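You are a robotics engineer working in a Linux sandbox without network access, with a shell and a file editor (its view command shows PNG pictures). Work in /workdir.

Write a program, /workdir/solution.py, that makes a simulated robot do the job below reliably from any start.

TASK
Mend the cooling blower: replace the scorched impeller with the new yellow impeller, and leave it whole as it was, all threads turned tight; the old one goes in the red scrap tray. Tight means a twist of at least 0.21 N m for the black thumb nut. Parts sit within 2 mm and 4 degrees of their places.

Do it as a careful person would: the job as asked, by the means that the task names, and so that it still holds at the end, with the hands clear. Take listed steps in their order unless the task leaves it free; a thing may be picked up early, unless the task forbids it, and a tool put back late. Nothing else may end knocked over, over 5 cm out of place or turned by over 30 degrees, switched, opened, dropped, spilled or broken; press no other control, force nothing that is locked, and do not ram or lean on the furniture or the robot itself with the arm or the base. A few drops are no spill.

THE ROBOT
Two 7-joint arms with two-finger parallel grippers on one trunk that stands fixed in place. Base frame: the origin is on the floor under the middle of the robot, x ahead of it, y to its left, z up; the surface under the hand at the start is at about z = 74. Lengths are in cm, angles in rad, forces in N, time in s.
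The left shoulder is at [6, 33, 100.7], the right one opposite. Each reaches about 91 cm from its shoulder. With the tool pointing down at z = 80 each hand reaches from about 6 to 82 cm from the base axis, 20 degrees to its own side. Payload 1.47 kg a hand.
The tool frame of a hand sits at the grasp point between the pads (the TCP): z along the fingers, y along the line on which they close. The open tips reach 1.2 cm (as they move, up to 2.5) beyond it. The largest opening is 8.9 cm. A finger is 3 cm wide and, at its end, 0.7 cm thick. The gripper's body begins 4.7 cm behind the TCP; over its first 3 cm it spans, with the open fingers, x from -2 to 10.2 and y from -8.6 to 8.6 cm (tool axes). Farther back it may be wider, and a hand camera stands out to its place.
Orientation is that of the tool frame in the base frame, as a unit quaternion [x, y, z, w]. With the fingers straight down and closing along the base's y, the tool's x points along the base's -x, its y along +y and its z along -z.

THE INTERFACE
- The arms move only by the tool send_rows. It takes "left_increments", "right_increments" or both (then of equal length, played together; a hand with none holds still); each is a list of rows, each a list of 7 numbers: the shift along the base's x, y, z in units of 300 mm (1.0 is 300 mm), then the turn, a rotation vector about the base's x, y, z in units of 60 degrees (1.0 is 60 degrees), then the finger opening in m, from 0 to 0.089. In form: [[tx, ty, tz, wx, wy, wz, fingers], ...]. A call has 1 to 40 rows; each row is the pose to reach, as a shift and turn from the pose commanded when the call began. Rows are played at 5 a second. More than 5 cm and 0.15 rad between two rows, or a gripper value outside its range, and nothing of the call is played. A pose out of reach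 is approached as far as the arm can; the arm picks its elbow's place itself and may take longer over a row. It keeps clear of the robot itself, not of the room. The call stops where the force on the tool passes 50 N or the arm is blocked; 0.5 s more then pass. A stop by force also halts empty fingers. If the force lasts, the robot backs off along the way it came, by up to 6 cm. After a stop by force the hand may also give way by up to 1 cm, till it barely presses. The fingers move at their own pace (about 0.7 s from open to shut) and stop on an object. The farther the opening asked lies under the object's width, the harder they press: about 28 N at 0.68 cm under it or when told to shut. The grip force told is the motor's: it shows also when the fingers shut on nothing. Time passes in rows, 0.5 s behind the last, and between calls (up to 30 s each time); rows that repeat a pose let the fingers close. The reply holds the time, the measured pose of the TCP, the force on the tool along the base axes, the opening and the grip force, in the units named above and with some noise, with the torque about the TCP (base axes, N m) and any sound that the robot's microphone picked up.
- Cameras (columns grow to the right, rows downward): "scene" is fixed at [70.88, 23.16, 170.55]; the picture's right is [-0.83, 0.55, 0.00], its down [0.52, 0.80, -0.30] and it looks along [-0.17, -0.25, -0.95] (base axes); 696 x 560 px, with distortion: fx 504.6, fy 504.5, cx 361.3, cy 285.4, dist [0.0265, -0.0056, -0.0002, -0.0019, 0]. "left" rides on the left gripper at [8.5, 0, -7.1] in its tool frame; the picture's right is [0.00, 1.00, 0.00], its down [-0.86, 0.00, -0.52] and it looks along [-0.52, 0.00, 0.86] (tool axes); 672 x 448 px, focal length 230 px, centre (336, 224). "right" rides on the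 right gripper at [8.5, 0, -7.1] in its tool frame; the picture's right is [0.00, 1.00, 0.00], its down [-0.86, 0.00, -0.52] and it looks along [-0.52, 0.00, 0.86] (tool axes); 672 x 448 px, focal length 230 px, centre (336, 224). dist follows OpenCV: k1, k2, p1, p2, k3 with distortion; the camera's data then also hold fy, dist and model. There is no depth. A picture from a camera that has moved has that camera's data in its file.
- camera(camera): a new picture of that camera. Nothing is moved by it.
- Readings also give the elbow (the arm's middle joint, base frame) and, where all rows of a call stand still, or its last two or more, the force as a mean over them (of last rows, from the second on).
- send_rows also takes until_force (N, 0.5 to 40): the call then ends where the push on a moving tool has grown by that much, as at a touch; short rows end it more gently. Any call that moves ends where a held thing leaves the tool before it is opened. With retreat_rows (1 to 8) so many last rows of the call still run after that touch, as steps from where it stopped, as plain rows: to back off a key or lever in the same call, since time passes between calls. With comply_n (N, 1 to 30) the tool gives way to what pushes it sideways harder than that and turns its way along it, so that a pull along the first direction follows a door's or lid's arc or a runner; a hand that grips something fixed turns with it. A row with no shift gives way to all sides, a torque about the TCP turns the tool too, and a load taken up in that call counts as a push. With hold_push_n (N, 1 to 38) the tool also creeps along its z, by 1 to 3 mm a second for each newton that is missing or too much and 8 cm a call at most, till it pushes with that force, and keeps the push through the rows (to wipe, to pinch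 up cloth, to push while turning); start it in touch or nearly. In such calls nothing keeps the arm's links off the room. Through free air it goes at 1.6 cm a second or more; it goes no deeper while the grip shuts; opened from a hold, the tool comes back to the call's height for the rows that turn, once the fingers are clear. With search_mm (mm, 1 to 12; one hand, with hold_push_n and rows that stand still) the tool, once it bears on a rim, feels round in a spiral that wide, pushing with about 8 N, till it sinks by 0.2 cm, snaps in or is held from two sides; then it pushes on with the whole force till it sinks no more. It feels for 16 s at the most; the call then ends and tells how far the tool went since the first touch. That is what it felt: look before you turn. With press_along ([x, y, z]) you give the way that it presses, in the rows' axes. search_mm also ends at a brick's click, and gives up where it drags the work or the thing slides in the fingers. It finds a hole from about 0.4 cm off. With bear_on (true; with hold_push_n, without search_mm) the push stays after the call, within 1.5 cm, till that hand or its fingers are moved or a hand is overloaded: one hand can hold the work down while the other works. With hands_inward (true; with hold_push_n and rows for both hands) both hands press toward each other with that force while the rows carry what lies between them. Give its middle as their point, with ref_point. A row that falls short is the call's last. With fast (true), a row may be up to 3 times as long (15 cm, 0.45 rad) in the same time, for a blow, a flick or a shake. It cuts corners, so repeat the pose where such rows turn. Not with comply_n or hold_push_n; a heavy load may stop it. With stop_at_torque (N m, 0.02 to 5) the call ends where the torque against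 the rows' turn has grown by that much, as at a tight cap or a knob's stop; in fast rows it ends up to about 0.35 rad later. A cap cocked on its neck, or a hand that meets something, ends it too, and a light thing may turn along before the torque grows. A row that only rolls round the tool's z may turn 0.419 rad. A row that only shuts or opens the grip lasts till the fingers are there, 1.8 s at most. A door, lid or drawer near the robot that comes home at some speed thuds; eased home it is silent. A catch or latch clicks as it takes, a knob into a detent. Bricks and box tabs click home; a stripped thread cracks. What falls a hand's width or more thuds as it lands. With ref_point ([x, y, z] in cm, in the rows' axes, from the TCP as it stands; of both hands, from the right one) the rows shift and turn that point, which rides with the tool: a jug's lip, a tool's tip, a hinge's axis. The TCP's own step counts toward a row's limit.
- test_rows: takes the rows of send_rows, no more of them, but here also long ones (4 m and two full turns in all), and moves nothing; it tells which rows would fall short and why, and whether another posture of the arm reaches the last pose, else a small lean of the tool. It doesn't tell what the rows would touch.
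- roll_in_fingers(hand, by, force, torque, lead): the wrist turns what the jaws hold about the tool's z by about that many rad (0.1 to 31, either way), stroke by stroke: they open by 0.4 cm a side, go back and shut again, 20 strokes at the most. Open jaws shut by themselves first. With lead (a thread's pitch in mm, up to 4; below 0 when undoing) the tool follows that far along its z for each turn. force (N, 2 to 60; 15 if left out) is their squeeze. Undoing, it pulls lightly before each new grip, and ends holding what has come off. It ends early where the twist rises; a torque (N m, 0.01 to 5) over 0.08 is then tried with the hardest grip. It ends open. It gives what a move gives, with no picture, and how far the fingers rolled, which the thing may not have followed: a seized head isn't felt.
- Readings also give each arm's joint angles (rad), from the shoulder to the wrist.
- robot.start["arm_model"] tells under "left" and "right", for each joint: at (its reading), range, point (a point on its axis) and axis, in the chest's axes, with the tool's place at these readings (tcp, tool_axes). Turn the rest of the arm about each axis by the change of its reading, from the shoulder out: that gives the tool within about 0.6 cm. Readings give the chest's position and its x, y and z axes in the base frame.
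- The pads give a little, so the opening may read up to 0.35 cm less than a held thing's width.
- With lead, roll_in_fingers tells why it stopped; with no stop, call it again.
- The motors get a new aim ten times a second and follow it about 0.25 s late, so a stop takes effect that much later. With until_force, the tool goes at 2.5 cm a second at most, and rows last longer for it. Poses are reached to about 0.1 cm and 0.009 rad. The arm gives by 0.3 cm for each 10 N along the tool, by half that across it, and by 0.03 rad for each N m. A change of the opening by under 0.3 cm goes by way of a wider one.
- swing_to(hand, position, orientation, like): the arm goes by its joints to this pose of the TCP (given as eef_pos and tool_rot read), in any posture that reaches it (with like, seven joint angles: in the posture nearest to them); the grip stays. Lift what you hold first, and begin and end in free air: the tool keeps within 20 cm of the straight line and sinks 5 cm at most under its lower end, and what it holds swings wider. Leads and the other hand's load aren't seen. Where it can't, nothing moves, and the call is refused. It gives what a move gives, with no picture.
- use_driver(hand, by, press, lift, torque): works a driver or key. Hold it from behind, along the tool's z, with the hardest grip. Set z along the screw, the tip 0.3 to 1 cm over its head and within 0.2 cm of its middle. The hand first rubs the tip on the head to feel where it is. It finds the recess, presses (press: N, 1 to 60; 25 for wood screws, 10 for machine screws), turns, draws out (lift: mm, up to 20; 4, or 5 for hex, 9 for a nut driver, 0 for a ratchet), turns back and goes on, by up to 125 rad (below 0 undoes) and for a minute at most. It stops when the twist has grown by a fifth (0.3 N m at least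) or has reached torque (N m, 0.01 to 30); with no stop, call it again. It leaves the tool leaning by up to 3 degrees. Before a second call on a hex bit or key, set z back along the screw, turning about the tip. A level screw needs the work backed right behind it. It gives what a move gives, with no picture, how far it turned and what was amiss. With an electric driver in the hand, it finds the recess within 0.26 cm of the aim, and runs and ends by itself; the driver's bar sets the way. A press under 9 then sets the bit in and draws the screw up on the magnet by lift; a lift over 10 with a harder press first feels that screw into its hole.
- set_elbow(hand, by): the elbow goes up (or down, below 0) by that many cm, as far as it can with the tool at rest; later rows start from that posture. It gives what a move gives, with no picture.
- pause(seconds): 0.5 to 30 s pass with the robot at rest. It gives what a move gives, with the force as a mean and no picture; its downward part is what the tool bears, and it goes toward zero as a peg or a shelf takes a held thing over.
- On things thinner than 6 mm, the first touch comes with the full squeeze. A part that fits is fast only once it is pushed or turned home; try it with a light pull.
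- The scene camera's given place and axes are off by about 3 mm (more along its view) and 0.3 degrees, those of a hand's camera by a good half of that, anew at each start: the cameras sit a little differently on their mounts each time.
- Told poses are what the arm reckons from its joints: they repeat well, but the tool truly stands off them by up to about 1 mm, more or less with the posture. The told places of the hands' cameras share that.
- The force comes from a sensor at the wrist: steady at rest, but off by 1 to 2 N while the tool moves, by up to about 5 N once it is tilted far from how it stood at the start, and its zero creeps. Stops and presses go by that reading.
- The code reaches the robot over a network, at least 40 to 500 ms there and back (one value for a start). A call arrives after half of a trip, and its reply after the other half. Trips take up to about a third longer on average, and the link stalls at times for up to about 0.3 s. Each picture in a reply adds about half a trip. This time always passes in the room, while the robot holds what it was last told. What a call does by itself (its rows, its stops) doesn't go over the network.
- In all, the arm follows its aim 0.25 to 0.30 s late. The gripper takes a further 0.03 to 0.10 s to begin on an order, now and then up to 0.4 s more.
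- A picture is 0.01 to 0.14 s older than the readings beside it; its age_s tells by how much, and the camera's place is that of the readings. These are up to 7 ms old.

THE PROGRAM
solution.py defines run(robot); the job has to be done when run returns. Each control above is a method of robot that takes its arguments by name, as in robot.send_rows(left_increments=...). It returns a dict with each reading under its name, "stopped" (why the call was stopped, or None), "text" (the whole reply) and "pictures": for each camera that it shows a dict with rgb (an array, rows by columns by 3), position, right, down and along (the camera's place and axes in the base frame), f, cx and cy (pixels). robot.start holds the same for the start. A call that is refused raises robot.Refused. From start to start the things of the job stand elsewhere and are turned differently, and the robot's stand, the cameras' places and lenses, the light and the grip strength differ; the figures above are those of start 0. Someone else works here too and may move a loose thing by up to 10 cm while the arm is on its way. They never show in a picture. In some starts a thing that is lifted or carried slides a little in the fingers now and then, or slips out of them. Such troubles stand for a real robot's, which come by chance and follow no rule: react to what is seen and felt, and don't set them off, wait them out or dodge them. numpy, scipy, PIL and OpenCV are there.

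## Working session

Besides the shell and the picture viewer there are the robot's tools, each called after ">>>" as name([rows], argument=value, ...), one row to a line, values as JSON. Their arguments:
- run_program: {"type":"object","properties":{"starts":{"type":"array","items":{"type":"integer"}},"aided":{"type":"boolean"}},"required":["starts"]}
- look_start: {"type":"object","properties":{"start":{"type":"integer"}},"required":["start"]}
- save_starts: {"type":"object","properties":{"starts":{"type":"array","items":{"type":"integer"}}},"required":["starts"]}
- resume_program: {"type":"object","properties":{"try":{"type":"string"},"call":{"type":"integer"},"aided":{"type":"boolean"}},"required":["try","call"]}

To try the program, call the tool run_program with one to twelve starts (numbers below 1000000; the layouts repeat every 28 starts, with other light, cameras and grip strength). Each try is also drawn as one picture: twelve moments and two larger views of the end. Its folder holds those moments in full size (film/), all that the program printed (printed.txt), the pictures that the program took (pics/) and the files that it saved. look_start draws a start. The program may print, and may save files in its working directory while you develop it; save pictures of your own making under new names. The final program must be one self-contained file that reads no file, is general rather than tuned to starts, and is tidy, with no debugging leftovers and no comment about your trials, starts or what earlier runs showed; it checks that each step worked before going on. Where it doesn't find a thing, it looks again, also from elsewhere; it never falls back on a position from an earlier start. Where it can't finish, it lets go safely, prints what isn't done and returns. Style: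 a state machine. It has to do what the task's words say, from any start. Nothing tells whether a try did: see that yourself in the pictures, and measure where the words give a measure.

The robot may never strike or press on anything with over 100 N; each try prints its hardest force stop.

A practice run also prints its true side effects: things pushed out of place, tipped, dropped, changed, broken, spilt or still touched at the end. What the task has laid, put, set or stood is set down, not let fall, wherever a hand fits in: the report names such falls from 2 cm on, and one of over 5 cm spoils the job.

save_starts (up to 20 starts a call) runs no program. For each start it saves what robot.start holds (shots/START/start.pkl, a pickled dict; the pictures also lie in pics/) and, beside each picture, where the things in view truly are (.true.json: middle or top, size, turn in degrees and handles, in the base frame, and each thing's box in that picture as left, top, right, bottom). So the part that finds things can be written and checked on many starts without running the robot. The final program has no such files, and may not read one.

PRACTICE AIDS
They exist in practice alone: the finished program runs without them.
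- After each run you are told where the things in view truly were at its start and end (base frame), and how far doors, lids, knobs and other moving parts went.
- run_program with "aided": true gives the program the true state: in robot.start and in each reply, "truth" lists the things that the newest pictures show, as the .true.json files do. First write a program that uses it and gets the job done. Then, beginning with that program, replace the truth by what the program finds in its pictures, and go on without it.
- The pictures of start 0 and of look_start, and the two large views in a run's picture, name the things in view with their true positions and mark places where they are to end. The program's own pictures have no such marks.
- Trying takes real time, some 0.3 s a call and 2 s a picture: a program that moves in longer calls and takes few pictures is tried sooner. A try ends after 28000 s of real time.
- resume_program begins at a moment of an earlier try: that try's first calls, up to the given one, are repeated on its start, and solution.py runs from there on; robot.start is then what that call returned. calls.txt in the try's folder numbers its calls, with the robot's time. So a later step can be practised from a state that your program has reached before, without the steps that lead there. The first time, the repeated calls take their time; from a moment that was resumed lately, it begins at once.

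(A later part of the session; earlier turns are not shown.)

```bash
cd /workdir && cat dev/p1_head.py dev/p2_vision.py
```

```text
"""Replace the scorched impeller of a cooling blower with the new yellow one.

Lengths are in cm and headings in degrees, in the robot's base frame.
"""
from dataclasses import dataclass, replace
from enum import Enum, auto
from functools import cache
from itertools import product
from typing import Callable

import cv2
import numpy as np
from scipy import ndimage
from scipy.optimize import least_squares
from scipy.spatial import KDTree
from scipy.spatial.transform import Rotation

UP = np.array([0.0, 0.0, 1.0])
BENCH_ABOUT = 74.0
LEAFLET_TOP, LEAFLET_SLOPE = 27.0, 2.1

# The blower: heights over the bench, places in its own axes (x along its studs).
STUD_OFFSET = 6.8
IMPELLER_SEAT = 5.0
COVER_SEAT = 7.4
COVER_NUT_SEAT = 7.8
SHAFT_NUT_SEAT = 8.2
OPEN_TOP = 9.7
HOUSING_BORE = 4.7
PLATE_HALF, PLATE_TOP = (8.8, 6.5), 0.8
DUCT_MIDDLE, DUCT_HALF = (-3.0, -6.9), (2.2, 1.8)
COVER_THICKNESS = 0.4
NUT_HEIGHT = 1.5
TRAY_SIZE, TRAY_RIM, TRAY_FLOOR = (11.0, 14.0), 3.6, 0.4

# The threads: heights over a nut's seat.
PITCH = 0.125
THREAD_TOP = 0.85
STUD_TOP = 1.2


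def unit(heading):
    """The level unit vector(s) of a heading."""
    angle = np.radians(heading)
    return np.stack([np.cos(angle), np.sin(angle), np.zeros_like(angle)], -1)


def heading_of(vector):
    return float(np.degrees(np.arctan2(vector[1], vector[0])))


def wrap(angle):
    return (angle + 180.0) % 360.0 - 180.0


def turned(points, heading):
    """Points (x, y) or (x, y, z) turned about the vertical, as (x, y, z)."""
    points = np.asarray(points, float)
    level = points[..., :1] * unit(heading) + points[..., 1:2] * unit(heading + 90.0)
    return level + points[..., 2:] * UP if points.shape[-1] == 3 else level


def circle(radius, count=12):
    return radius * unit(np.linspace(0.0, 360.0, count, endpoint=False))


def at_height(point, z):
    return np.array([point[0], point[1], z], float)


def apart(a, b):
    """The level distance between points."""
    return np.linalg.norm(np.asarray(a)[..., :2] - np.asarray(b)[..., :2], axis=-1)


# ------------------------------------------------------------------ pictures

class Grid:
    """A square of cells on a level plane; rows run along y, columns along x."""

    def __init__(self, middle, half, step):
        self.middle, self.step, self.n = np.array(middle, float), step, int(round(half / step))
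        x, y = np.meshgrid(*[np.arange(-self.n, self.n + 1) * step] * 2)
        self.points = self.middle + np.stack([x, y, np.zeros_like(x)], -1)

    def cells(self, points):
        """Column and row of each point."""
        cells = np.round((np.asarray(points)[..., :2] - self.middle[:2]) / self.step) + self.n
        return np.clip(cells, 0, 2 * self.n).astype(np.int32)

    def read(self, values, points):
        cells = self.cells(points)
        return values[cells[..., 1], cells[..., 0]]

    def inside(self, outline):
        mask = np.zeros(self.points.shape[:2], np.uint8)
        return cv2.fillConvexPoly(mask, cv2.convexHull(self.cells(outline)), 1).astype(bool)


class View:
    """A picture and its camera; mount is a correction (shift, turn) in the camera's axes."""

    def __init__(self, picture, mount=(0.0,) * 6):
        axes = np.array([picture["right"], picture["down"], picture["along"]], float)
        self.picture = picture
        self.position = np.asarray(picture["position"], float) + np.asarray(mount[:3]) @ axes
        self.axes = Rotation.from_rotvec(mount[3:]).as_matrix() @ axes

    def project(self, points):
        local = (np.asarray(points) - self.position) @ self.axes.T
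        depth = np.maximum(local[..., 2], 0.1)
        x, y = local[..., 0] / depth, local[..., 1] / depth
        lens = self.picture
        if lens.get("dist") is not None:
            k1, k2, p1, p2, k3 = lens["dist"]
            x, y = np.clip(x, -1.2, 1.2), np.clip(y, -1.2, 1.2)
            r2 = x * x + y * y
            gain = 1 + k1 * r2 + k2 * r2 ** 2 + k3 * r2 ** 3
            x, y = (x * gain + 2 * p1 * x * y + p2 * (r2 + 2 * x * x),
                    y * gain + 2 * p2 * x * y + p1 * (r2 + 2 * y * y))
        return np.stack([lens["f"] * x + lens["cx"], lens.get("fy", lens["f"]) * y + lens["cy"]], -1)

    def colours(self, points):
        """The colours seen at an array (rows by columns) of points; black outside the picture."""
        pixels = self.project(points).astype(np.float32)
        image = np.asarray(self.picture["rgb"], np.float32)
        return np.maximum(cv2.remap(image, pixels[..., 0], pixels[..., 1], cv2.INTER_CUBIC), 0)

    def slide(self, point, z):
        """The point at height z on the line of sight through a point."""
        ray = point - self.position
        return self.position + ray * (z - self.position[2]) / ray[2]

    def pixel_size(self, point):
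        return float(np.linalg.norm(point - self.position)) / self.picture["f"]


def is_green(rgb):
    r, g, b = np.moveaxis(rgb, -1, 0)
    return (2 * g - r - b > 0.045 * (r + g + b + 30)) & (g > r) & (g > 0.98 * b) & (r < b + 30)


def is_yellow(rgb, depth=0.25):
    r, g, b = np.moveaxis(rgb, -1, 0)
    return (g - b > depth * (g + 25)) & (r > 0.95 * g) & (g > 0.62 * r)


def is_yellowish(rgb):
    """Yellow, also where glare has washed it out."""
    return is_yellow(rgb) | (is_yellow(rgb, 0.12) & (brightness(rgb) > 110))


def is_red(rgb):
    r, g, b = np.moveaxis(rgb, -1, 0)
    return (r - np.maximum(g, b) > 0.22 * (r + 25)) & (g - b < 0.4 * (r - g))


def is_black(rgb):
    """Black, also where glare has turned it grey."""
    return (brightness(rgb) < 105) & (np.ptp(rgb, axis=-1) < 8 + 0.25 * brightness(rgb)) & ~is_green(rgb)


def is_scorched(rgb):
    r, g, _ = np.moveaxis(rgb, -1, 0)
    return (r > g) & (g > 0.5 * r) & (r < 130) & ~is_yellow(rgb)


def brightness(rgb):
    return rgb.mean(-1)


def whiteness(rgb):
    return rgb.min(-1)


def blueness(rgb):
    r, g, b = np.moveaxis(rgb, -1, 0)
    return (b - r) / (b + r + 1e-6) * (b > 1.08 * g)


def brassiness(rgb):
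    return np.maximum(rgb @ np.array([0.6, 0.4, -0.5], np.float32), 0)


@dataclass(frozen=True)
class Mark:
    """A round edge on top of a part, with radii where it is light and where it is dark."""
    radius: float
    light: float
    dark: float
    shade: Callable
    contrast: float
    hidden: int = 1     # of twelve directions, so many may lack the contrast
    share: float = 0.5  # of the edge that has to be sharp

    def dimmed(self):
        """The same mark in the shadow of the hand."""
        return replace(self, contrast=0.4 * self.contrast, share=0.33)


BRASS_RING = Mark(0.63, 0.5, 0.98, brassiness, 0.22)
NUT_BORE = Mark(0.5, 0.66, 0.36, whiteness, 0.1, hidden=3)      # on the underside
NEW_BORE = Mark(0.39, 0.62, 0.2, brassiness, 0.08, hidden=3)
OLD_BORE = Mark(0.39, 0.62, 0.2, brightness, 0.05, hidden=3)
INLET = Mark(2.35, 2.55, 2.17, whiteness, 0.08, hidden=5)


def spot_marks(view, mark, near, within):
    """Likely middles of a mark on the plane through near, as (contrast, point), best first."""
    step = 0.04 if within < 4 else 0.1
    grid = Grid(near, within + max(mark.light, mark.dark), step)
    shade = np.log(cv2.GaussianBlur(mark.shade(view.colours(grid.points)), (0, 0), 0.05 / step) + 12)

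    def around(offset):
        return np.roll(shade, tuple(-np.round(offset[1::-1] / step).astype(int)), (0, 1))

    steps = np.sort([around(mark.light * way) - around(mark.dark * way)
                     for way in unit(np.arange(15.0, 360.0, 30.0))], 0)
    score = steps[:7].mean(0)
    peaks = (score == ndimage.maximum_filter(score, int(1.5 / step))) & (steps[mark.hidden] > mark.contrast)
    peaks &= apart(grid.points, near) <= within
    return sorted(zip(score[peaks].tolist(), grid.points[peaks]), key=lambda peak: -peak[0])[:40]


def find_edges(view, shade, points, ways, span):
    """How far from each point along its way the picture darkens most, and how sharply."""
    offsets = np.linspace(-span, span, 61)
    step = offsets[1] - offsets[0]
    profile = shade(view.colours(points[:, None] + offsets[:, None] * ways[:, None]))
    blur = 0.6 * view.pixel_size(points[0]) / step
    fall = -ndimage.gaussian_filter1d(profile, blur, axis=1, order=1, mode="nearest")
    sharpest = fall.max(1)
    close = np.abs(np.arange(len(offsets)) - fall.argmax(1)[:, None]) <= 2.5 * blur
    weight = np.maximum(fall - 0.6 * sharpest[:, None], 0) * close + 1e-9
    return weight @ offsets / weight.sum(1), np.maximum(sharpest, 0)


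def robust_fit(terms, values, strength, tolerance):
    """A linear fit that ignores strays; also gives the share of values that agree with it."""
    trust = np.minimum(strength / (np.percentile(strength, 70) + 1e-9), 1.0)
    weight = trust
    for scale in np.geomspace(5 * tolerance, tolerance, 8):
        answer = np.linalg.lstsq(terms * weight[:, None], values * weight, rcond=None)[0]
        miss = values - terms @ answer
        weight = trust / (1 + (miss / scale) ** 2)
    return answer, float(np.mean((np.abs(miss) < 1.5 * tolerance) & (trust > 0.15)))


def fit_mark(view, mark, point):
    """The exact middle of a mark that lies about at a point, or None."""
    ways = unit(np.arange(0.0, 360.0, 5.0))
    sign = np.sign(mark.dark - mark.light)
    pixel = view.pixel_size(point)
    for _ in range(3):
        found, strength = find_edges(view, mark.shade, point + mark.radius * ways, sign * ways, 0.13 + pixel)
        (dx, dy, wider), share = robust_fit(ways + UP, sign * found, strength, 0.4 * pixel)
        point = point + [dx, dy, 0.0]
    return point if share > mark.share and abs(wider) < 0.05 + 0.5 * pixel + 0.02 * mark.radius else None


def find_mark(view, mark, near, within):
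    for _, point in spot_marks(view, mark, near, within)[:3]:
        point = fit_mark(view, mark, point)
        if point is not None:
            return point
    return None


def cross_sights(sightings):
    """The point nearest to the lines of sight of (view, point) pairs, and its widest miss."""
    across, origins = [], []
    for view, point in sightings:
        ray = (point - view.position) / np.linalg.norm(point - view.position)
        across.append(np.eye(3) - np.outer(ray, ray))
        origins.append(across[-1] @ view.position)
    point = np.linalg.lstsq(np.vstack(across), np.hstack(origins), rcond=None)[0]
    return point, max(np.linalg.norm(a @ point - o) for a, o in zip(across, origins))


def range_marks(view, other, mark, near, within, rises):
    """The middles of marks that two views agree on, at any of some heights over near."""
    for level in near[2] + rises:
        for _, point in spot_marks(view, mark, view.slide(near, level), within)[:8]:
            point = fit_mark(view, mark, point)
            match = None if point is None else find_mark(other, mark, point, 0.6)
            if match is not None:
                middle, miss = cross_sights([(view, point), (other, match)])
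                if miss < 0.1 and abs(middle[2] - level) < 1.0:
                    yield middle


def cover_outline():
    """Evenly spaced points round the cover, anticlockwise, in the blower's axes."""
    ring = circle(1.0, 72)[:, :2]
    corners = np.vstack([5.2 * ring, 1.2 * ring + [STUD_OFFSET, 0], 1.2 * ring - [STUD_OFFSET, 0], [[-5.1, -5.2]]])
    hull = cv2.convexHull(corners.astype(np.float32))[:, 0]
    hull = np.vstack([hull, hull[:1]])
    run = np.r_[0, np.cumsum(np.linalg.norm(np.diff(hull, axis=0), axis=1))]
    marks = np.linspace(0, run[-1], 140, endpoint=False)
    return np.stack([np.interp(marks, run, hull[:, 0]), np.interp(marks, run, hull[:, 1])], -1)


COVER_OUTLINE = cover_outline()


def blobs(grid, mask, least, most, fill=True):
    """The points of each patch of a mask whose area lies between two bounds, largest first."""
    mask = ndimage.binary_closing(mask, iterations=2)
    labels, _ = ndimage.label(ndimage.binary_opening(ndimage.binary_fill_holes(mask) if fill else mask, iterations=2))
    areas = np.bincount(labels.ravel()) * grid.step ** 2
    return [grid.points[labels == k] for k in np.argsort(-areas) if k and least < areas[k] < most]


def find_blower(view, near, within):
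    """The middle between the two cover nuts of the closed blower and its heading, or None."""
    rings = spot_marks(view, BRASS_RING, near, within)
    on_cover = [[-4.2, 0], [4.2, 0], [0, 4.3], [0, -4.3], [-3.5, -3.8], [3, 2.6], [-3, 2.6], [3, -2.6]]
    on_duct = np.array(DUCT_MIDDLE) + [[0, 0], [1, 1], [1, -1], [-1, 1], [-1, -1]]
    best, found = 0.0, None
    for contrast_a, a in rings:
        for contrast_b, b in rings:
            if abs(apart(a, b) - 2 * STUD_OFFSET) > 0.9:
                continue
            middle, heading = (a + b) / 2, heading_of(b - a)
            plate = middle - NUT_HEIGHT * UP
            cover = np.median(view.colours(plate + turned([on_cover], heading))[0], 0) + 1
            duct = np.median(blueness(view.colours(plate + turned([on_duct], heading)) / cover))
            nuts = view.colours(np.array([a, b])[:, None] + unit(np.arange(0.0, 360.0, 45.0)))
            score = contrast_a + contrast_b + duct
            if score > best and duct > 0.07 and whiteness(cover) > 1.5 * np.median(brightness(nuts)):
                best, found = score, (middle, heading)
    return found


def find_tray(view, near, within):
    """The corners of the tray's rim, or None."""
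    grid = Grid(near, within + 10, 0.2)
    for points in blobs(grid, is_red(view.colours(grid.points)), 70, 280):
        box = cv2.minAreaRect(points[:, :2].astype(np.float32))
        spare = np.sort(box[1]) - TRAY_SIZE
        if spare.min() > -1.0 and spare.max() < 3.0:
            return np.c_[cv2.boxPoints(box), np.full(4, near[2])]
    return None


def tray_has_moved(view, tray):
    """Whether there is mat inside the rim that the tray had, or red outside it."""
    grid = Grid(tray.mean(0), 13.0, 0.2)
    rgb, inside = view.colours(grid.points), grid.inside(tray)
    changed = is_green(rgb) & ndimage.binary_erosion(inside, iterations=3)
    changed |= is_red(rgb) & ~ndimage.binary_dilation(inside, iterations=6)
    return bool(blobs(grid, changed, 6, np.inf))


def tray_is_filled(view, tray):
    """Whether something of an impeller's size lies in the tray."""
    grid = Grid(tray.mean(0), 10.0, 0.2)
    inside = ndimage.binary_erosion(grid.inside(tray), iterations=3)
    return bool(blobs(grid, inside & is_scorched(view.colours(grid.points)), 12, 70))


def find_yellow(view, near, within):
    """The middles of round yellow patches of an impeller's size."""
    grid = Grid(near, within + 5, 0.2)
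    rgb, found = view.colours(grid.points), []
    for points in blobs(grid, is_yellow(rgb), 12, 65) + blobs(grid, is_yellowish(rgb), 24, 65):
        middle, radius = cv2.minEnclosingCircle(points[:, :2].astype(np.float32))
        if 2.8 < radius < 5.2:
            found.append(at_height(middle, near[2]))
    return found


def find_discs(view, radius, tint, near, within):
    """Discs that may lie any way up, as (middle, heading of the axis if on edge, else None)."""
    grid = Grid(near, within + radius, 0.1)
    rgb = cv2.blur(view.colours(grid.points), (3, 3))
    for mask in (tint(rgb), tint(rgb) & (brightness(rgb) < 70), ~is_green(rgb)):
        for points in blobs(grid, mask, radius ** 2, 4.8 * radius ** 2, fill=False):
            middle, sides, angle = cv2.minAreaRect(points[:, :2].astype(np.float32))
            filled = len(points) / np.prod(np.array(sides) / grid.step + 1)
            if 1.7 < max(sides) / radius < 2.3 and min(sides) > 1.45 and 0.55 < filled < 0.85:
                axis = angle + 90.0 * (sides[0] > sides[1])
                yield at_height(middle, near[2]), axis if min(sides) < 0.78 * max(sides) else None


def shows_blades(view, top):
    """Whether an impeller's twelve blades show round the top of its hub."""
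    rings = top - 1.2 * UP + np.array([circle(radius, 96) for radius in (2.1, 2.35, 2.6)])
    ripple = np.abs(np.fft.rfft(np.log(brightness(view.colours(rings)) + 12))).mean(0) / 48
    return ripple[10:15].max() > 0.035


def shows_underside(view, bore):
    """Whether a nut's plain dark underside shows round a bore."""
    ring = brightness(view.colours(bore - 0.5 * UP + circle(1.1, 24)[None]))
    return ring.std() < 0.13 * ring.mean() and ring.mean() < 150


def find_cover(view, near, within):
    """The middle and heading of a cover whose plate lies at near's height, or None."""
    grid, stencil = Grid(near, within + 10, 0.25), Grid((0, 0, 0), 9.5, 0.25)
    rgb = view.colours(grid.points)
    mat = is_green(rgb)
    if not mat.any():
        return None
    pale = (whiteness(rgb) > 1.2 * np.median(brightness(rgb)[mat])) & ~mat & ~is_red(rgb) & ~is_yellow(rgb)
    best, found = 0.6, None
    for heading in np.arange(-180.0, 180.0, 4.0):
        shape = stencil.inside(turned(COVER_OUTLINE, heading))
        plate = shape & (apart(stencil.points, (0, 0)) > 3.6)
        border = ndimage.binary_dilation(shape, iterations=4) & ~shape
        pattern = (plate / plate.sum() - border / border.sum()).astype(np.float32)
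        score = cv2.filter2D(pale.astype(np.float32), -1, pattern, borderType=cv2.BORDER_CONSTANT)
        if score.max() > best:
            best, found = score.max(), (grid.points[np.unravel_index(score.argmax(), score.shape)], heading)
    return found and fit_cover(view, *found)


def fit_cover(view, middle, heading):
    """The cover's middle and heading, refined on the edge of its plate, or None."""
    for span in (0.7, 0.4, 0.3):
        rim = turned(COVER_OUTLINE, heading)
        ways = np.cross(np.roll(rim, -1, 0) - np.roll(rim, 1, 0), UP)
        ways /= np.linalg.norm(ways, axis=1, keepdims=True)
        found, strength = find_edges(view, whiteness, middle + rim, ways, span)
        terms = np.c_[ways[:, :2], np.cross(rim, ways)[:, 2], np.sum(rim * ways, 1)]
        (dx, dy, turn, _), share = robust_fit(terms, found, strength, 0.6 * view.pixel_size(middle))
        middle, heading = middle + [dx, dy, 0.0], heading + np.degrees(turn)
    return (middle, heading) if share > 0.5 else None
```

```bash
cd /workdir && cat dev/p3_arm.py dev/p4_bench.py
```

```text
# ------------------------------------------------------------------ arms

class Trouble(Exception):
    """A step did not work; a weightier trouble is tried again less often."""
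    weight = 1


class Missed(Trouble):
    """The fingers did not find a part as it should be."""


class Slipped(Trouble):
    """What the hand held has left it."""


class Blocked(Trouble):
    """The arm has met something."""
    weight = 3


class Lost(Trouble):
    """A part is not found anywhere."""
    weight = 4


@dataclass(frozen=True)
class Pose:
    """The TCP, the heading of the hand's camera side and the lean of the fingers that way."""
    place: np.ndarray
    heading: float
    lean: float = 0.0

    @property
    def axes(self):
        ahead, lean = unit(self.heading), np.radians(self.lean)
        return np.stack([np.cos(lean) * ahead + np.sin(lean) * UP, unit(self.heading - 90.0),
                         np.sin(lean) * ahead - np.cos(lean) * UP], 1)

    def raised(self, by):
        return replace(self, place=self.place + by * UP)

    def at_least(self, z):
        return self.raised(max(z - self.place[2], 0.0))

    def path_to(self, goal):
        """Poses a row apart along the straight way to a goal."""
        shift, turn, tilt = goal.place - self.place, goal.heading - self.heading, goal.lean - self.lean
        count = int(max(np.linalg.norm(shift) / 3.0, np.hypot(turn, tilt) / 7.0)) + 1
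        return [Pose(self.place + share * shift, self.heading + share * turn, self.lean + share * tilt)
                for share in np.arange(1, count + 1) / count]


def tip_length(opening):
    """How far the finger tips reach beyond the TCP."""
    return float(np.interp(opening, [0.0, 1.5, 2.8, 4.0, 6.0, 7.5, 8.9], [2.44, 2.52, 2.5, 2.42, 2.11, 1.73, 1.22]))


@cache
def hand_points(opening):
    """Points on the outside of the hand and on its camera's line of sight to the pads, in tool axes."""
    half, tip = opening / 2, tip_length(opening)
    finger = ((0, tip), (0.7, tip), (1.2, tip - 2), (2.2, tip - 4.5), (4.2, -4.7), (6.0 - 0.4 * half, -4.7))
    points = [(x, side * (half + out), z) for x in (-1.5, 0, 1.5) for side in (-1, 1) for out, z in finger]
    points += [(x, y, -4.7) for x in np.arange(-2, 11, 1.5) for y in np.linspace(-1, 1, 7) * (5.3 if x < 3 else 3)]
    points += [(x, y, -7.7) for x in (-6.5, -4) for y in (-2.2, 0, 2.2)]
    points += [(*(6.0 * way[:2]), z) for way in unit(np.arange(0.0, 360.0, 30.0)) for z in (-12, -16, -20, -25)]
    points += [(x, 0.0, 1.0 - x) for x in np.arange(1.0, 5.5, 0.5)]
    return np.array(points)


class Arm:
    OPEN = 8.9
    CAMERA = np.array([8.5, 0.0, -7.1])
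    MAX_ROLL = 130.0
    GIRTH = 8.7     # room that the forearm and its joints need round their line

    def __init__(self, robot, side, rest, rest_heading):
        self.robot, self.side, self.reply = robot, side, robot.start
        model = robot.start["arm_model"][side]
        joints = np.array(model["point"])
        self.shoulder = robot.start["chest position"] + joints[0] @ np.array(robot.start["chest axes"])
        self.upper_arm, self.forearm = np.linalg.norm(joints[3] - joints[0]), np.linalg.norm(joints[4] - joints[3])
        self.crook = np.arccos((joints[4] - joints[3]) @ model["axis"][4] / self.forearm)
        wrist_to_tcp = model["tcp"] - joints[4]
        self.wrist_back = wrist_to_tcp @ model["tool_axes"][2]
        self.wrist_aside = np.sqrt(wrist_to_tcp @ wrist_to_tcp - self.wrist_back ** 2)
        self.reach = self.upper_arm + self.forearm + self.wrist_aside
        self.rest = Pose(self.shoulder + rest, rest_heading)
        self.mount = np.zeros(6)
        self.opening = self.OPEN
        self.held_width = None
        self.wary = False       # whether it feels its way through free air

    def reading(self, name):
        return np.array(self.reply[f"{self.side}_{name}"], float)

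    @property
    def place(self):
        return self.reading("eef_pos")

    @property
    def axes(self):
        return Rotation.from_quat(self.reading("tool_rot")).as_matrix()

    @property
    def pose(self):
        axes = self.axes
        heading = self.unwrap(heading_of(axes[:, 1]) + 90.0, self.place)
        return Pose(self.place, heading, float(np.degrees(np.arctan2(axes[2, 0], -axes[2, 2]))))

    @property
    def is_flipped(self):
        """Whether the forearm has rolled over, as it may where the wrist is straight."""
        return abs(self.reading("joint angles")[4]) > np.pi / 2

    def bearing(self, place):
        """The heading from the shoulder to a place: there the wrist is mid-range."""
        return heading_of(place - self.shoulder)

    def unwrap(self, heading, place):
        return self.bearing(place) + wrap(heading - self.bearing(place))

    def limb(self, pose):
        """Points from the wrist to the raised elbow in a pose; None if the arm cannot take the pose so."""
        along = pose.axes[:, 2]
        wrist = pose.place - self.wrist_back * along - self.shoulder
        aside = wrist - (wrist @ along) * along
        wrist -= self.wrist_aside * aside / np.linalg.norm(aside)
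        stretch, swerve = np.linalg.norm(wrist), pose.heading - self.bearing(pose.place)
        if not 20.0 < stretch < self.upper_arm + self.forearm - 1.0 or abs(swerve) > self.MAX_ROLL:
            return None
        slope = np.arccos((self.forearm ** 2 + stretch ** 2 - self.upper_arm ** 2) / (2 * self.forearm * stretch))
        slope -= np.arcsin(wrist[2] / stretch)
        forward, sideways, _ = pose.lean * unit(swerve)
        bend = 90.0 - forward - np.degrees(slope + self.crook)
        if abs(sideways) >= max(0.8 * bend, 4.0):
            return None
        elbow = wrist + self.forearm * (np.sin(slope) * UP - np.cos(slope) * unit(heading_of(wrist)))
        return self.shoulder + np.linspace(wrist, elbow, 5)

    def reaches(self, pose):
        return self.limb(pose) is not None

    def look(self):
        return View(self.robot.camera(camera=self.side)["pictures"][self.side], self.mount)

    def row(self, shift=(0, 0, 0), turn=(0, 0, 0)):
        return [*(np.asarray(shift) / 30.0).tolist(), *(np.degrees(turn) / 60.0).tolist(),
                min(self.opening / 100.0, 0.089)]

    def play(self, rows, **options):
        """Play rows; True if a stop that was asked for ended them."""
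        options = {name: value for name, value in options.items() if value is not None}
        self.reply = self.robot.send_rows(**{f"{self.side}_increments": rows}, **options)
        stopped = self.reply["stopped"]
        if self.held_width and ("left the tool" in (stopped or "") or self.reading("grip_width") < self.held_width / 3):
            self.held_width = None
            raise Slipped("it slipped out of the fingers")
        if stopped and ("blocked" in stopped or "limit" in stopped):
            raise Blocked(stopped)
        if stopped and "asked" not in stopped and "search_mm" not in options:
            raise Trouble(stopped)
        return bool(stopped)

    def grip(self, opening):
        self.opening = opening
        self.play([self.row()])
        return float(self.reading("grip_width"))

    def release(self, opening):
        self.held_width = None
        self.grip(opening)

    def move(self, goal):
        """Go straight to a pose through free air."""
        self.raise_elbow()
        path = self.pose.path_to(goal)
        for first in range(0, len(path), 24):
            place, axes = self.place, self.axes
            if self.play([self.row(pose.place - place, Rotation.from_matrix(pose.axes @ axes.T).as_rotvec())
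                          for pose in path[first:first + 24]], until_force=12.0 if self.wary else None):
                self.shift(2.0 * UP)
                raise Blocked(f"the {self.side} hand met something on its way")
        if np.linalg.norm(self.place - goal.place) > 0.8:
            raise Trouble(f"the {self.side} hand fell short of its aim")

    def swing_to_rest(self):
        like = np.array(self.robot.start[f"{self.side}_joint angles"]) * [1, 1, 0, 1, 0, 1, 0]
        self.reply = self.robot.swing_to(hand=self.side, position=self.rest.place.tolist(), like=like.tolist(),
                                         orientation=Rotation.from_matrix(self.rest.axes).as_quat().tolist())

    def shift(self, by, pace=1.0, guard=None):
        """Shift the hand without turning it; True if it met a force of guard newtons first."""
        count = min(int(np.linalg.norm(by) / pace) + 1, 40)
        return self.play([self.row(np.asarray(by) * (k + 1) / count) for k in range(count)], until_force=guard)

    def align(self, target, offset, tolerance=0.03):
        """Nudge a point that rides with the tool onto a target."""
        for _ in range(5):
            miss = target - self.place - self.axes @ offset
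            if np.linalg.norm(miss[:2]) < tolerance and abs(miss[2]) < 0.15:
                break
            self.shift(0.8 * miss)

    def turn_rows(self, angle, rise, per_row):
        count = int(abs(angle) / per_row) + 1
        return [self.row(share * rise * UP, share * np.radians(angle) * UP)
                for share in np.arange(1, count + 1) / count]

    def raise_elbow(self, tolerance=6.0):
        """Bring the elbow back up if it has swung so far to one side, or less far where it is low."""
        elbow = self.reading("elbow") - self.shoulder
        if abs(elbow @ unit(self.bearing(self.place) + 90.0)) > np.clip(elbow[2] - 7.0, 1.5, tolerance):
            self.robot.set_elbow(hand=self.side, by=15)
            self.play([self.row()] * 2)


# ------------------------------------------------------------------ parts and bench

@dataclass(frozen=True)
class Kind:
    """A part's shape and how it is held; heights are over its foot."""
    mark: Mark
    radius: float
    body: float         # height up to which it has that radius
    height: float
    width: float        # between the pads
    opening: float      # of the fingers as they come and go
    tips: float         # height of the finger tips
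    entry: float        # height over its seat at which it meets its stud
    engaged: float      # and below which it is on that stud
    sag: float          # room under it while it is carried, in case it slides in the fingers
    tint: Callable = None
    bladed: bool = False

    def upset(self, on_edge):
        """The same part when it has fallen over, to be taken by its rim."""
        width = 2 * self.radius
        return replace(self, width=width, opening=width + 1.6, tips=width - 2.4 if on_edge else 0.15,
                       sag=self.radius + 1.0)


NUT = Kind(BRASS_RING, 1.4, NUT_HEIGHT, NUT_HEIGHT, 2.8, 4.0, 0.25, STUD_TOP, THREAD_TOP + 0.13, 1.2, is_black)
COVER = Kind(INLET, 8.0, COVER_THICKNESS, 3.0, 5.6, 7.2, 0.8, STUD_TOP + COVER_THICKNESS, 0.15, 3.6)
NEW_IMPELLER = Kind(NEW_BORE, 3.4, 2.0, 3.2, 1.8, 3.4, 2.17, STUD_TOP + 3.2, 0.15, 1.6, is_yellowish, bladed=True)
OLD_IMPELLER = replace(NEW_IMPELLER, mark=OLD_BORE, tint=is_scorched)


class Lie(Enum):
    ON_MAT = auto()         # upright
    ASTRAY = auto()         # about upright, on something else
    UPSIDE_DOWN = auto()
    ON_EDGE = auto()


@dataclass(eq=False)
class Part:
    name: str
    kind: Kind
    seat: np.ndarray = None     # middle of its foot when it is fitted
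    foot: np.ndarray = None     # middle of its foot while it lies loose
    heading: float = 0.0
    fitted: bool = True
    lie: Lie = Lie.ON_MAT

    def outline(self, foot, heading):
        if self.kind is COVER:
            return foot + turned(COVER_OUTLINE[::4], heading)
        return foot + circle(self.kind.radius)

    def is_on_stud(self, foot, slack=0.0):
        return foot[2] - self.seat[2] < self.kind.engaged + slack and apart(foot, self.seat) < 0.35 + slack

    @property
    def top(self):
        """The middle of its top, or None while it is carried or not yet found."""
        foot = self.seat if self.fitted else self.foot
        return None if foot is None else foot + self.kind.height * UP

    def tops(self):
        """The outlines of its upper faces."""
        return [self.outline(self.top - (self.kind.height - self.kind.body) * UP, self.heading),
                self.top + circle(self.kind.width / 2)]


@dataclass(frozen=True)
class Hold:
    """How an arm has a part: its foot in tool axes and its heading less the hand's."""
    arm: Arm
    kind: Kind
    lean: float
    offset: np.ndarray
    twist: float = -90.0
    seen: np.ndarray = None     # its mark, in the axes of the hand's camera
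    exact: bool = True          # False for a hold that only serves to move the part to a better place

    @classmethod
    def of(cls, arm, kind, lean):
        """A leaning hand takes the part nearer to the low corner of its pads."""
        axes = Pose(UP, 0.0, lean).axes
        inward = np.clip(0.2 / np.tan(np.radians(max(lean, 1.0))), 0.3, 1.5)
        return cls(arm, kind, lean, [-1.5, 0.0, tip_length(kind.width)] + np.array([inward, 0.0, -kind.tips]) @ axes)

    @classmethod
    def rolling(cls, arm, kind, lean, on_edge):
        """An upset part is taken by its middle with the very tips, so that they stay off the mat as it rolls."""
        ahead, height = (-0.7, 0.82 * kind.radius) if on_edge else (0.4, 0.35 * kind.height)
        offset = [ahead, 0.0, tip_length(kind.width)] - height * UP @ Pose(UP, 0.0, lean).axes
        return cls(arm, kind, lean, offset, twist=0.0)

    def rolled(self, from_edge):
        """The same hold once the hand has leant over as far as it can."""
        lean, middles = 59.0, (0.5 * self.kind.height, self.kind.radius)
        before, after = middles[::-1] if from_edge else middles
        middle = self.offset + before * UP @ Pose(UP, 0.0, self.lean).axes
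        return replace(self, lean=lean, offset=middle - after * UP @ Pose(UP, 0.0, lean).axes)

    def pose(self, foot, heading):
        pose = Pose(foot, self.arm.unwrap(heading, foot), self.lean)
        return replace(pose, place=foot - pose.axes @ self.offset)

    @property
    def foot(self):
        return self.arm.place + self.arm.axes @ self.offset


def rectangle(middle, half):
    return np.array(middle) + np.array(half) * [[1, 1], [-1, 1], [-1, -1], [1, -1]]


class Bench:
    """Where the green mat is bare and how high things stand on it."""

    def __init__(self, views, blower, heading):
        self.grid = grid = Grid(blower, 48.0, 0.4)
        self.bare = self.bare_mat(views)
        patches = blobs(grid, self.bare, 300, np.inf)
        if not patches:
            raise Trouble("the mat is not in view")
        self.top = grid.inside(np.vstack(patches))
        self.from_edge = grid.step * ndimage.distance_transform_edt(self.top)
        self.leaflet, self.fixed = self.find_leaflet(), np.zeros(self.bare.shape)
        self.leaflet_face = KDTree((grid.points + self.leaflet[..., None] * UP)[self.leaflet > 0])
        self.own_ground = self.bare.copy()      # what is not taken up by things of other jobs
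        shapes = [(rectangle((0, 0), PLATE_HALF), PLATE_TOP), (rectangle(DUCT_MIDDLE, DUCT_HALF), COVER_NUT_SEAT),
                  (COVER_OUTLINE, COVER_SEAT), (circle(HOUSING_BORE, 24), IMPELLER_SEAT)]
        shapes += [(circle(0.3) + [x, 0, 0], SHAFT_NUT_SEAT + STUD_TOP) for x in (-STUD_OFFSET, 0, STUD_OFFSET)]
        for outline, height in shapes:
            self.fixed[grid.inside(blower + turned(outline, heading))] = height
        self.known = self.heights = self.room = self.from_tall = None

    def bare_mat(self, views):
        fine = Grid(self.grid.middle, 48.0, self.grid.step / 2)
        seen = [is_green(cv2.blur(view.colours(fine.points), (3, 3))[::2, ::2]) for view in views]
        return ndimage.binary_closing(np.any([ndimage.binary_opening(mask, iterations=2) for mask in seen], 0))

    def find_leaflet(self):
        """The heights of a ramp behind the longest straight edge that faces the blower."""
        grid, offsets = self.grid, self.grid.points - self.grid.middle
        core = grid.step * ndimage.distance_transform_edt(~self.bare) > 4.5
        bulky = ~self.bare & (grid.step * ndimage.distance_transform_edt(~core) < 6.5)
        away = np.linalg.norm(offsets, axis=-1) + 1e-9
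        facing = grid.read(self.bare, grid.points - 0.6 * offsets / away[..., None])
        foot = offsets[bulky & facing & (away < 33.0) & (self.from_edge > 2.0)]
        normals = circle(1.0, 360)
        votes = np.array([np.histogram(foot @ normal, 80, (0.0, 32.0))[0] for normal in normals])
        way, distance = np.unravel_index(ndimage.uniform_filter1d(votes * 1.0, 2).argmax(), votes.shape)
        behind = offsets @ normals[way] - 0.4 * distance + 0.2
        standing = grid.read(bulky, grid.points - (behind[..., None] - 1.2) * normals[way])
        return np.clip(LEAFLET_SLOPE * behind, 0.0, LEAFLET_TOP) * ndimage.binary_dilation(standing, iterations=2)

    def footprint(self, outline):
        return ndimage.binary_dilation(self.grid.inside(outline), iterations=2)

    def furnish(self, tray, tops, leaving=None):
        """Enter the tray and the outlines of the parts' tops; what is leaving is no obstacle.

        Whatever else hides the mat is taken to rise from its edges as steeply as the leaflet.
        """
        grid = self.grid
        heights = self.fixed.copy()
        if tray is not None:
            inside = grid.inside(tray)
            heights[inside] = TRAY_RIM
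            heights[ndimage.binary_erosion(inside, iterations=2)] = TRAY_FLOOR
        for outline in tops:
            heights = np.maximum(heights, (outline[0, 2] - grid.middle[2]) * grid.inside(outline))
        bare = self.bare if leaving is None else self.bare | self.footprint(leaving)
        self.own_ground |= ndimage.binary_dilation(bare | (heights > 0), iterations=2)
        self.known, heights = np.where(self.leaflet > 0, np.inf, heights), np.maximum(heights, self.leaflet)
        unknown = self.top & ~bare & (heights == 0)
        rise = LEAFLET_SLOPE * grid.step * (ndimage.distance_transform_edt(unknown) - 1)
        heights = np.maximum(heights, np.clip(rise, 0, LEAFLET_TOP))
        self.heights = np.dstack([heights, ndimage.maximum_filter(heights, 3)])
        self.room = grid.step * ndimage.distance_transform_edt(bare & (heights == 0))
        self.from_tall = grid.step * ndimage.distance_transform_edt(heights < TRAY_RIM + 1.0)

    def may_hold(self, view, point):
        """Whether what a view shows at a point can be a part of this job and not a drawing on the leaflet."""
        line = np.linspace(point, view.position, 100)
        hidden = self.grid.middle[2] + self.grid.read(self.leaflet, line) > line[:, 2] + 1.0
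        return bool(self.grid.read(self.own_ground, point)) and not hidden.any()

    def crowding(self, arm, pose, opening, margin):
        """How much the hand lacks, all told, of a margin over what stands by it, and the forearm over the leaflet."""
        points, limb = pose.place + hand_points(opening) @ pose.axes.T, arm.limb(pose)
        under = self.grid.read(self.heights, points)
        lack = np.clip(self.grid.middle[2] + under + margin - points[:, 2:], 0.0, 2.0) * (under > 0)
        gap = np.inf if limb is None else self.leaflet_face.query(limb, distance_upper_bound=15.0)[0].min()
        return float(lack.sum(0) @ [1.0, 0.3] + 2.0 * max(Arm.GIRTH + margin - gap, 0.0))
```

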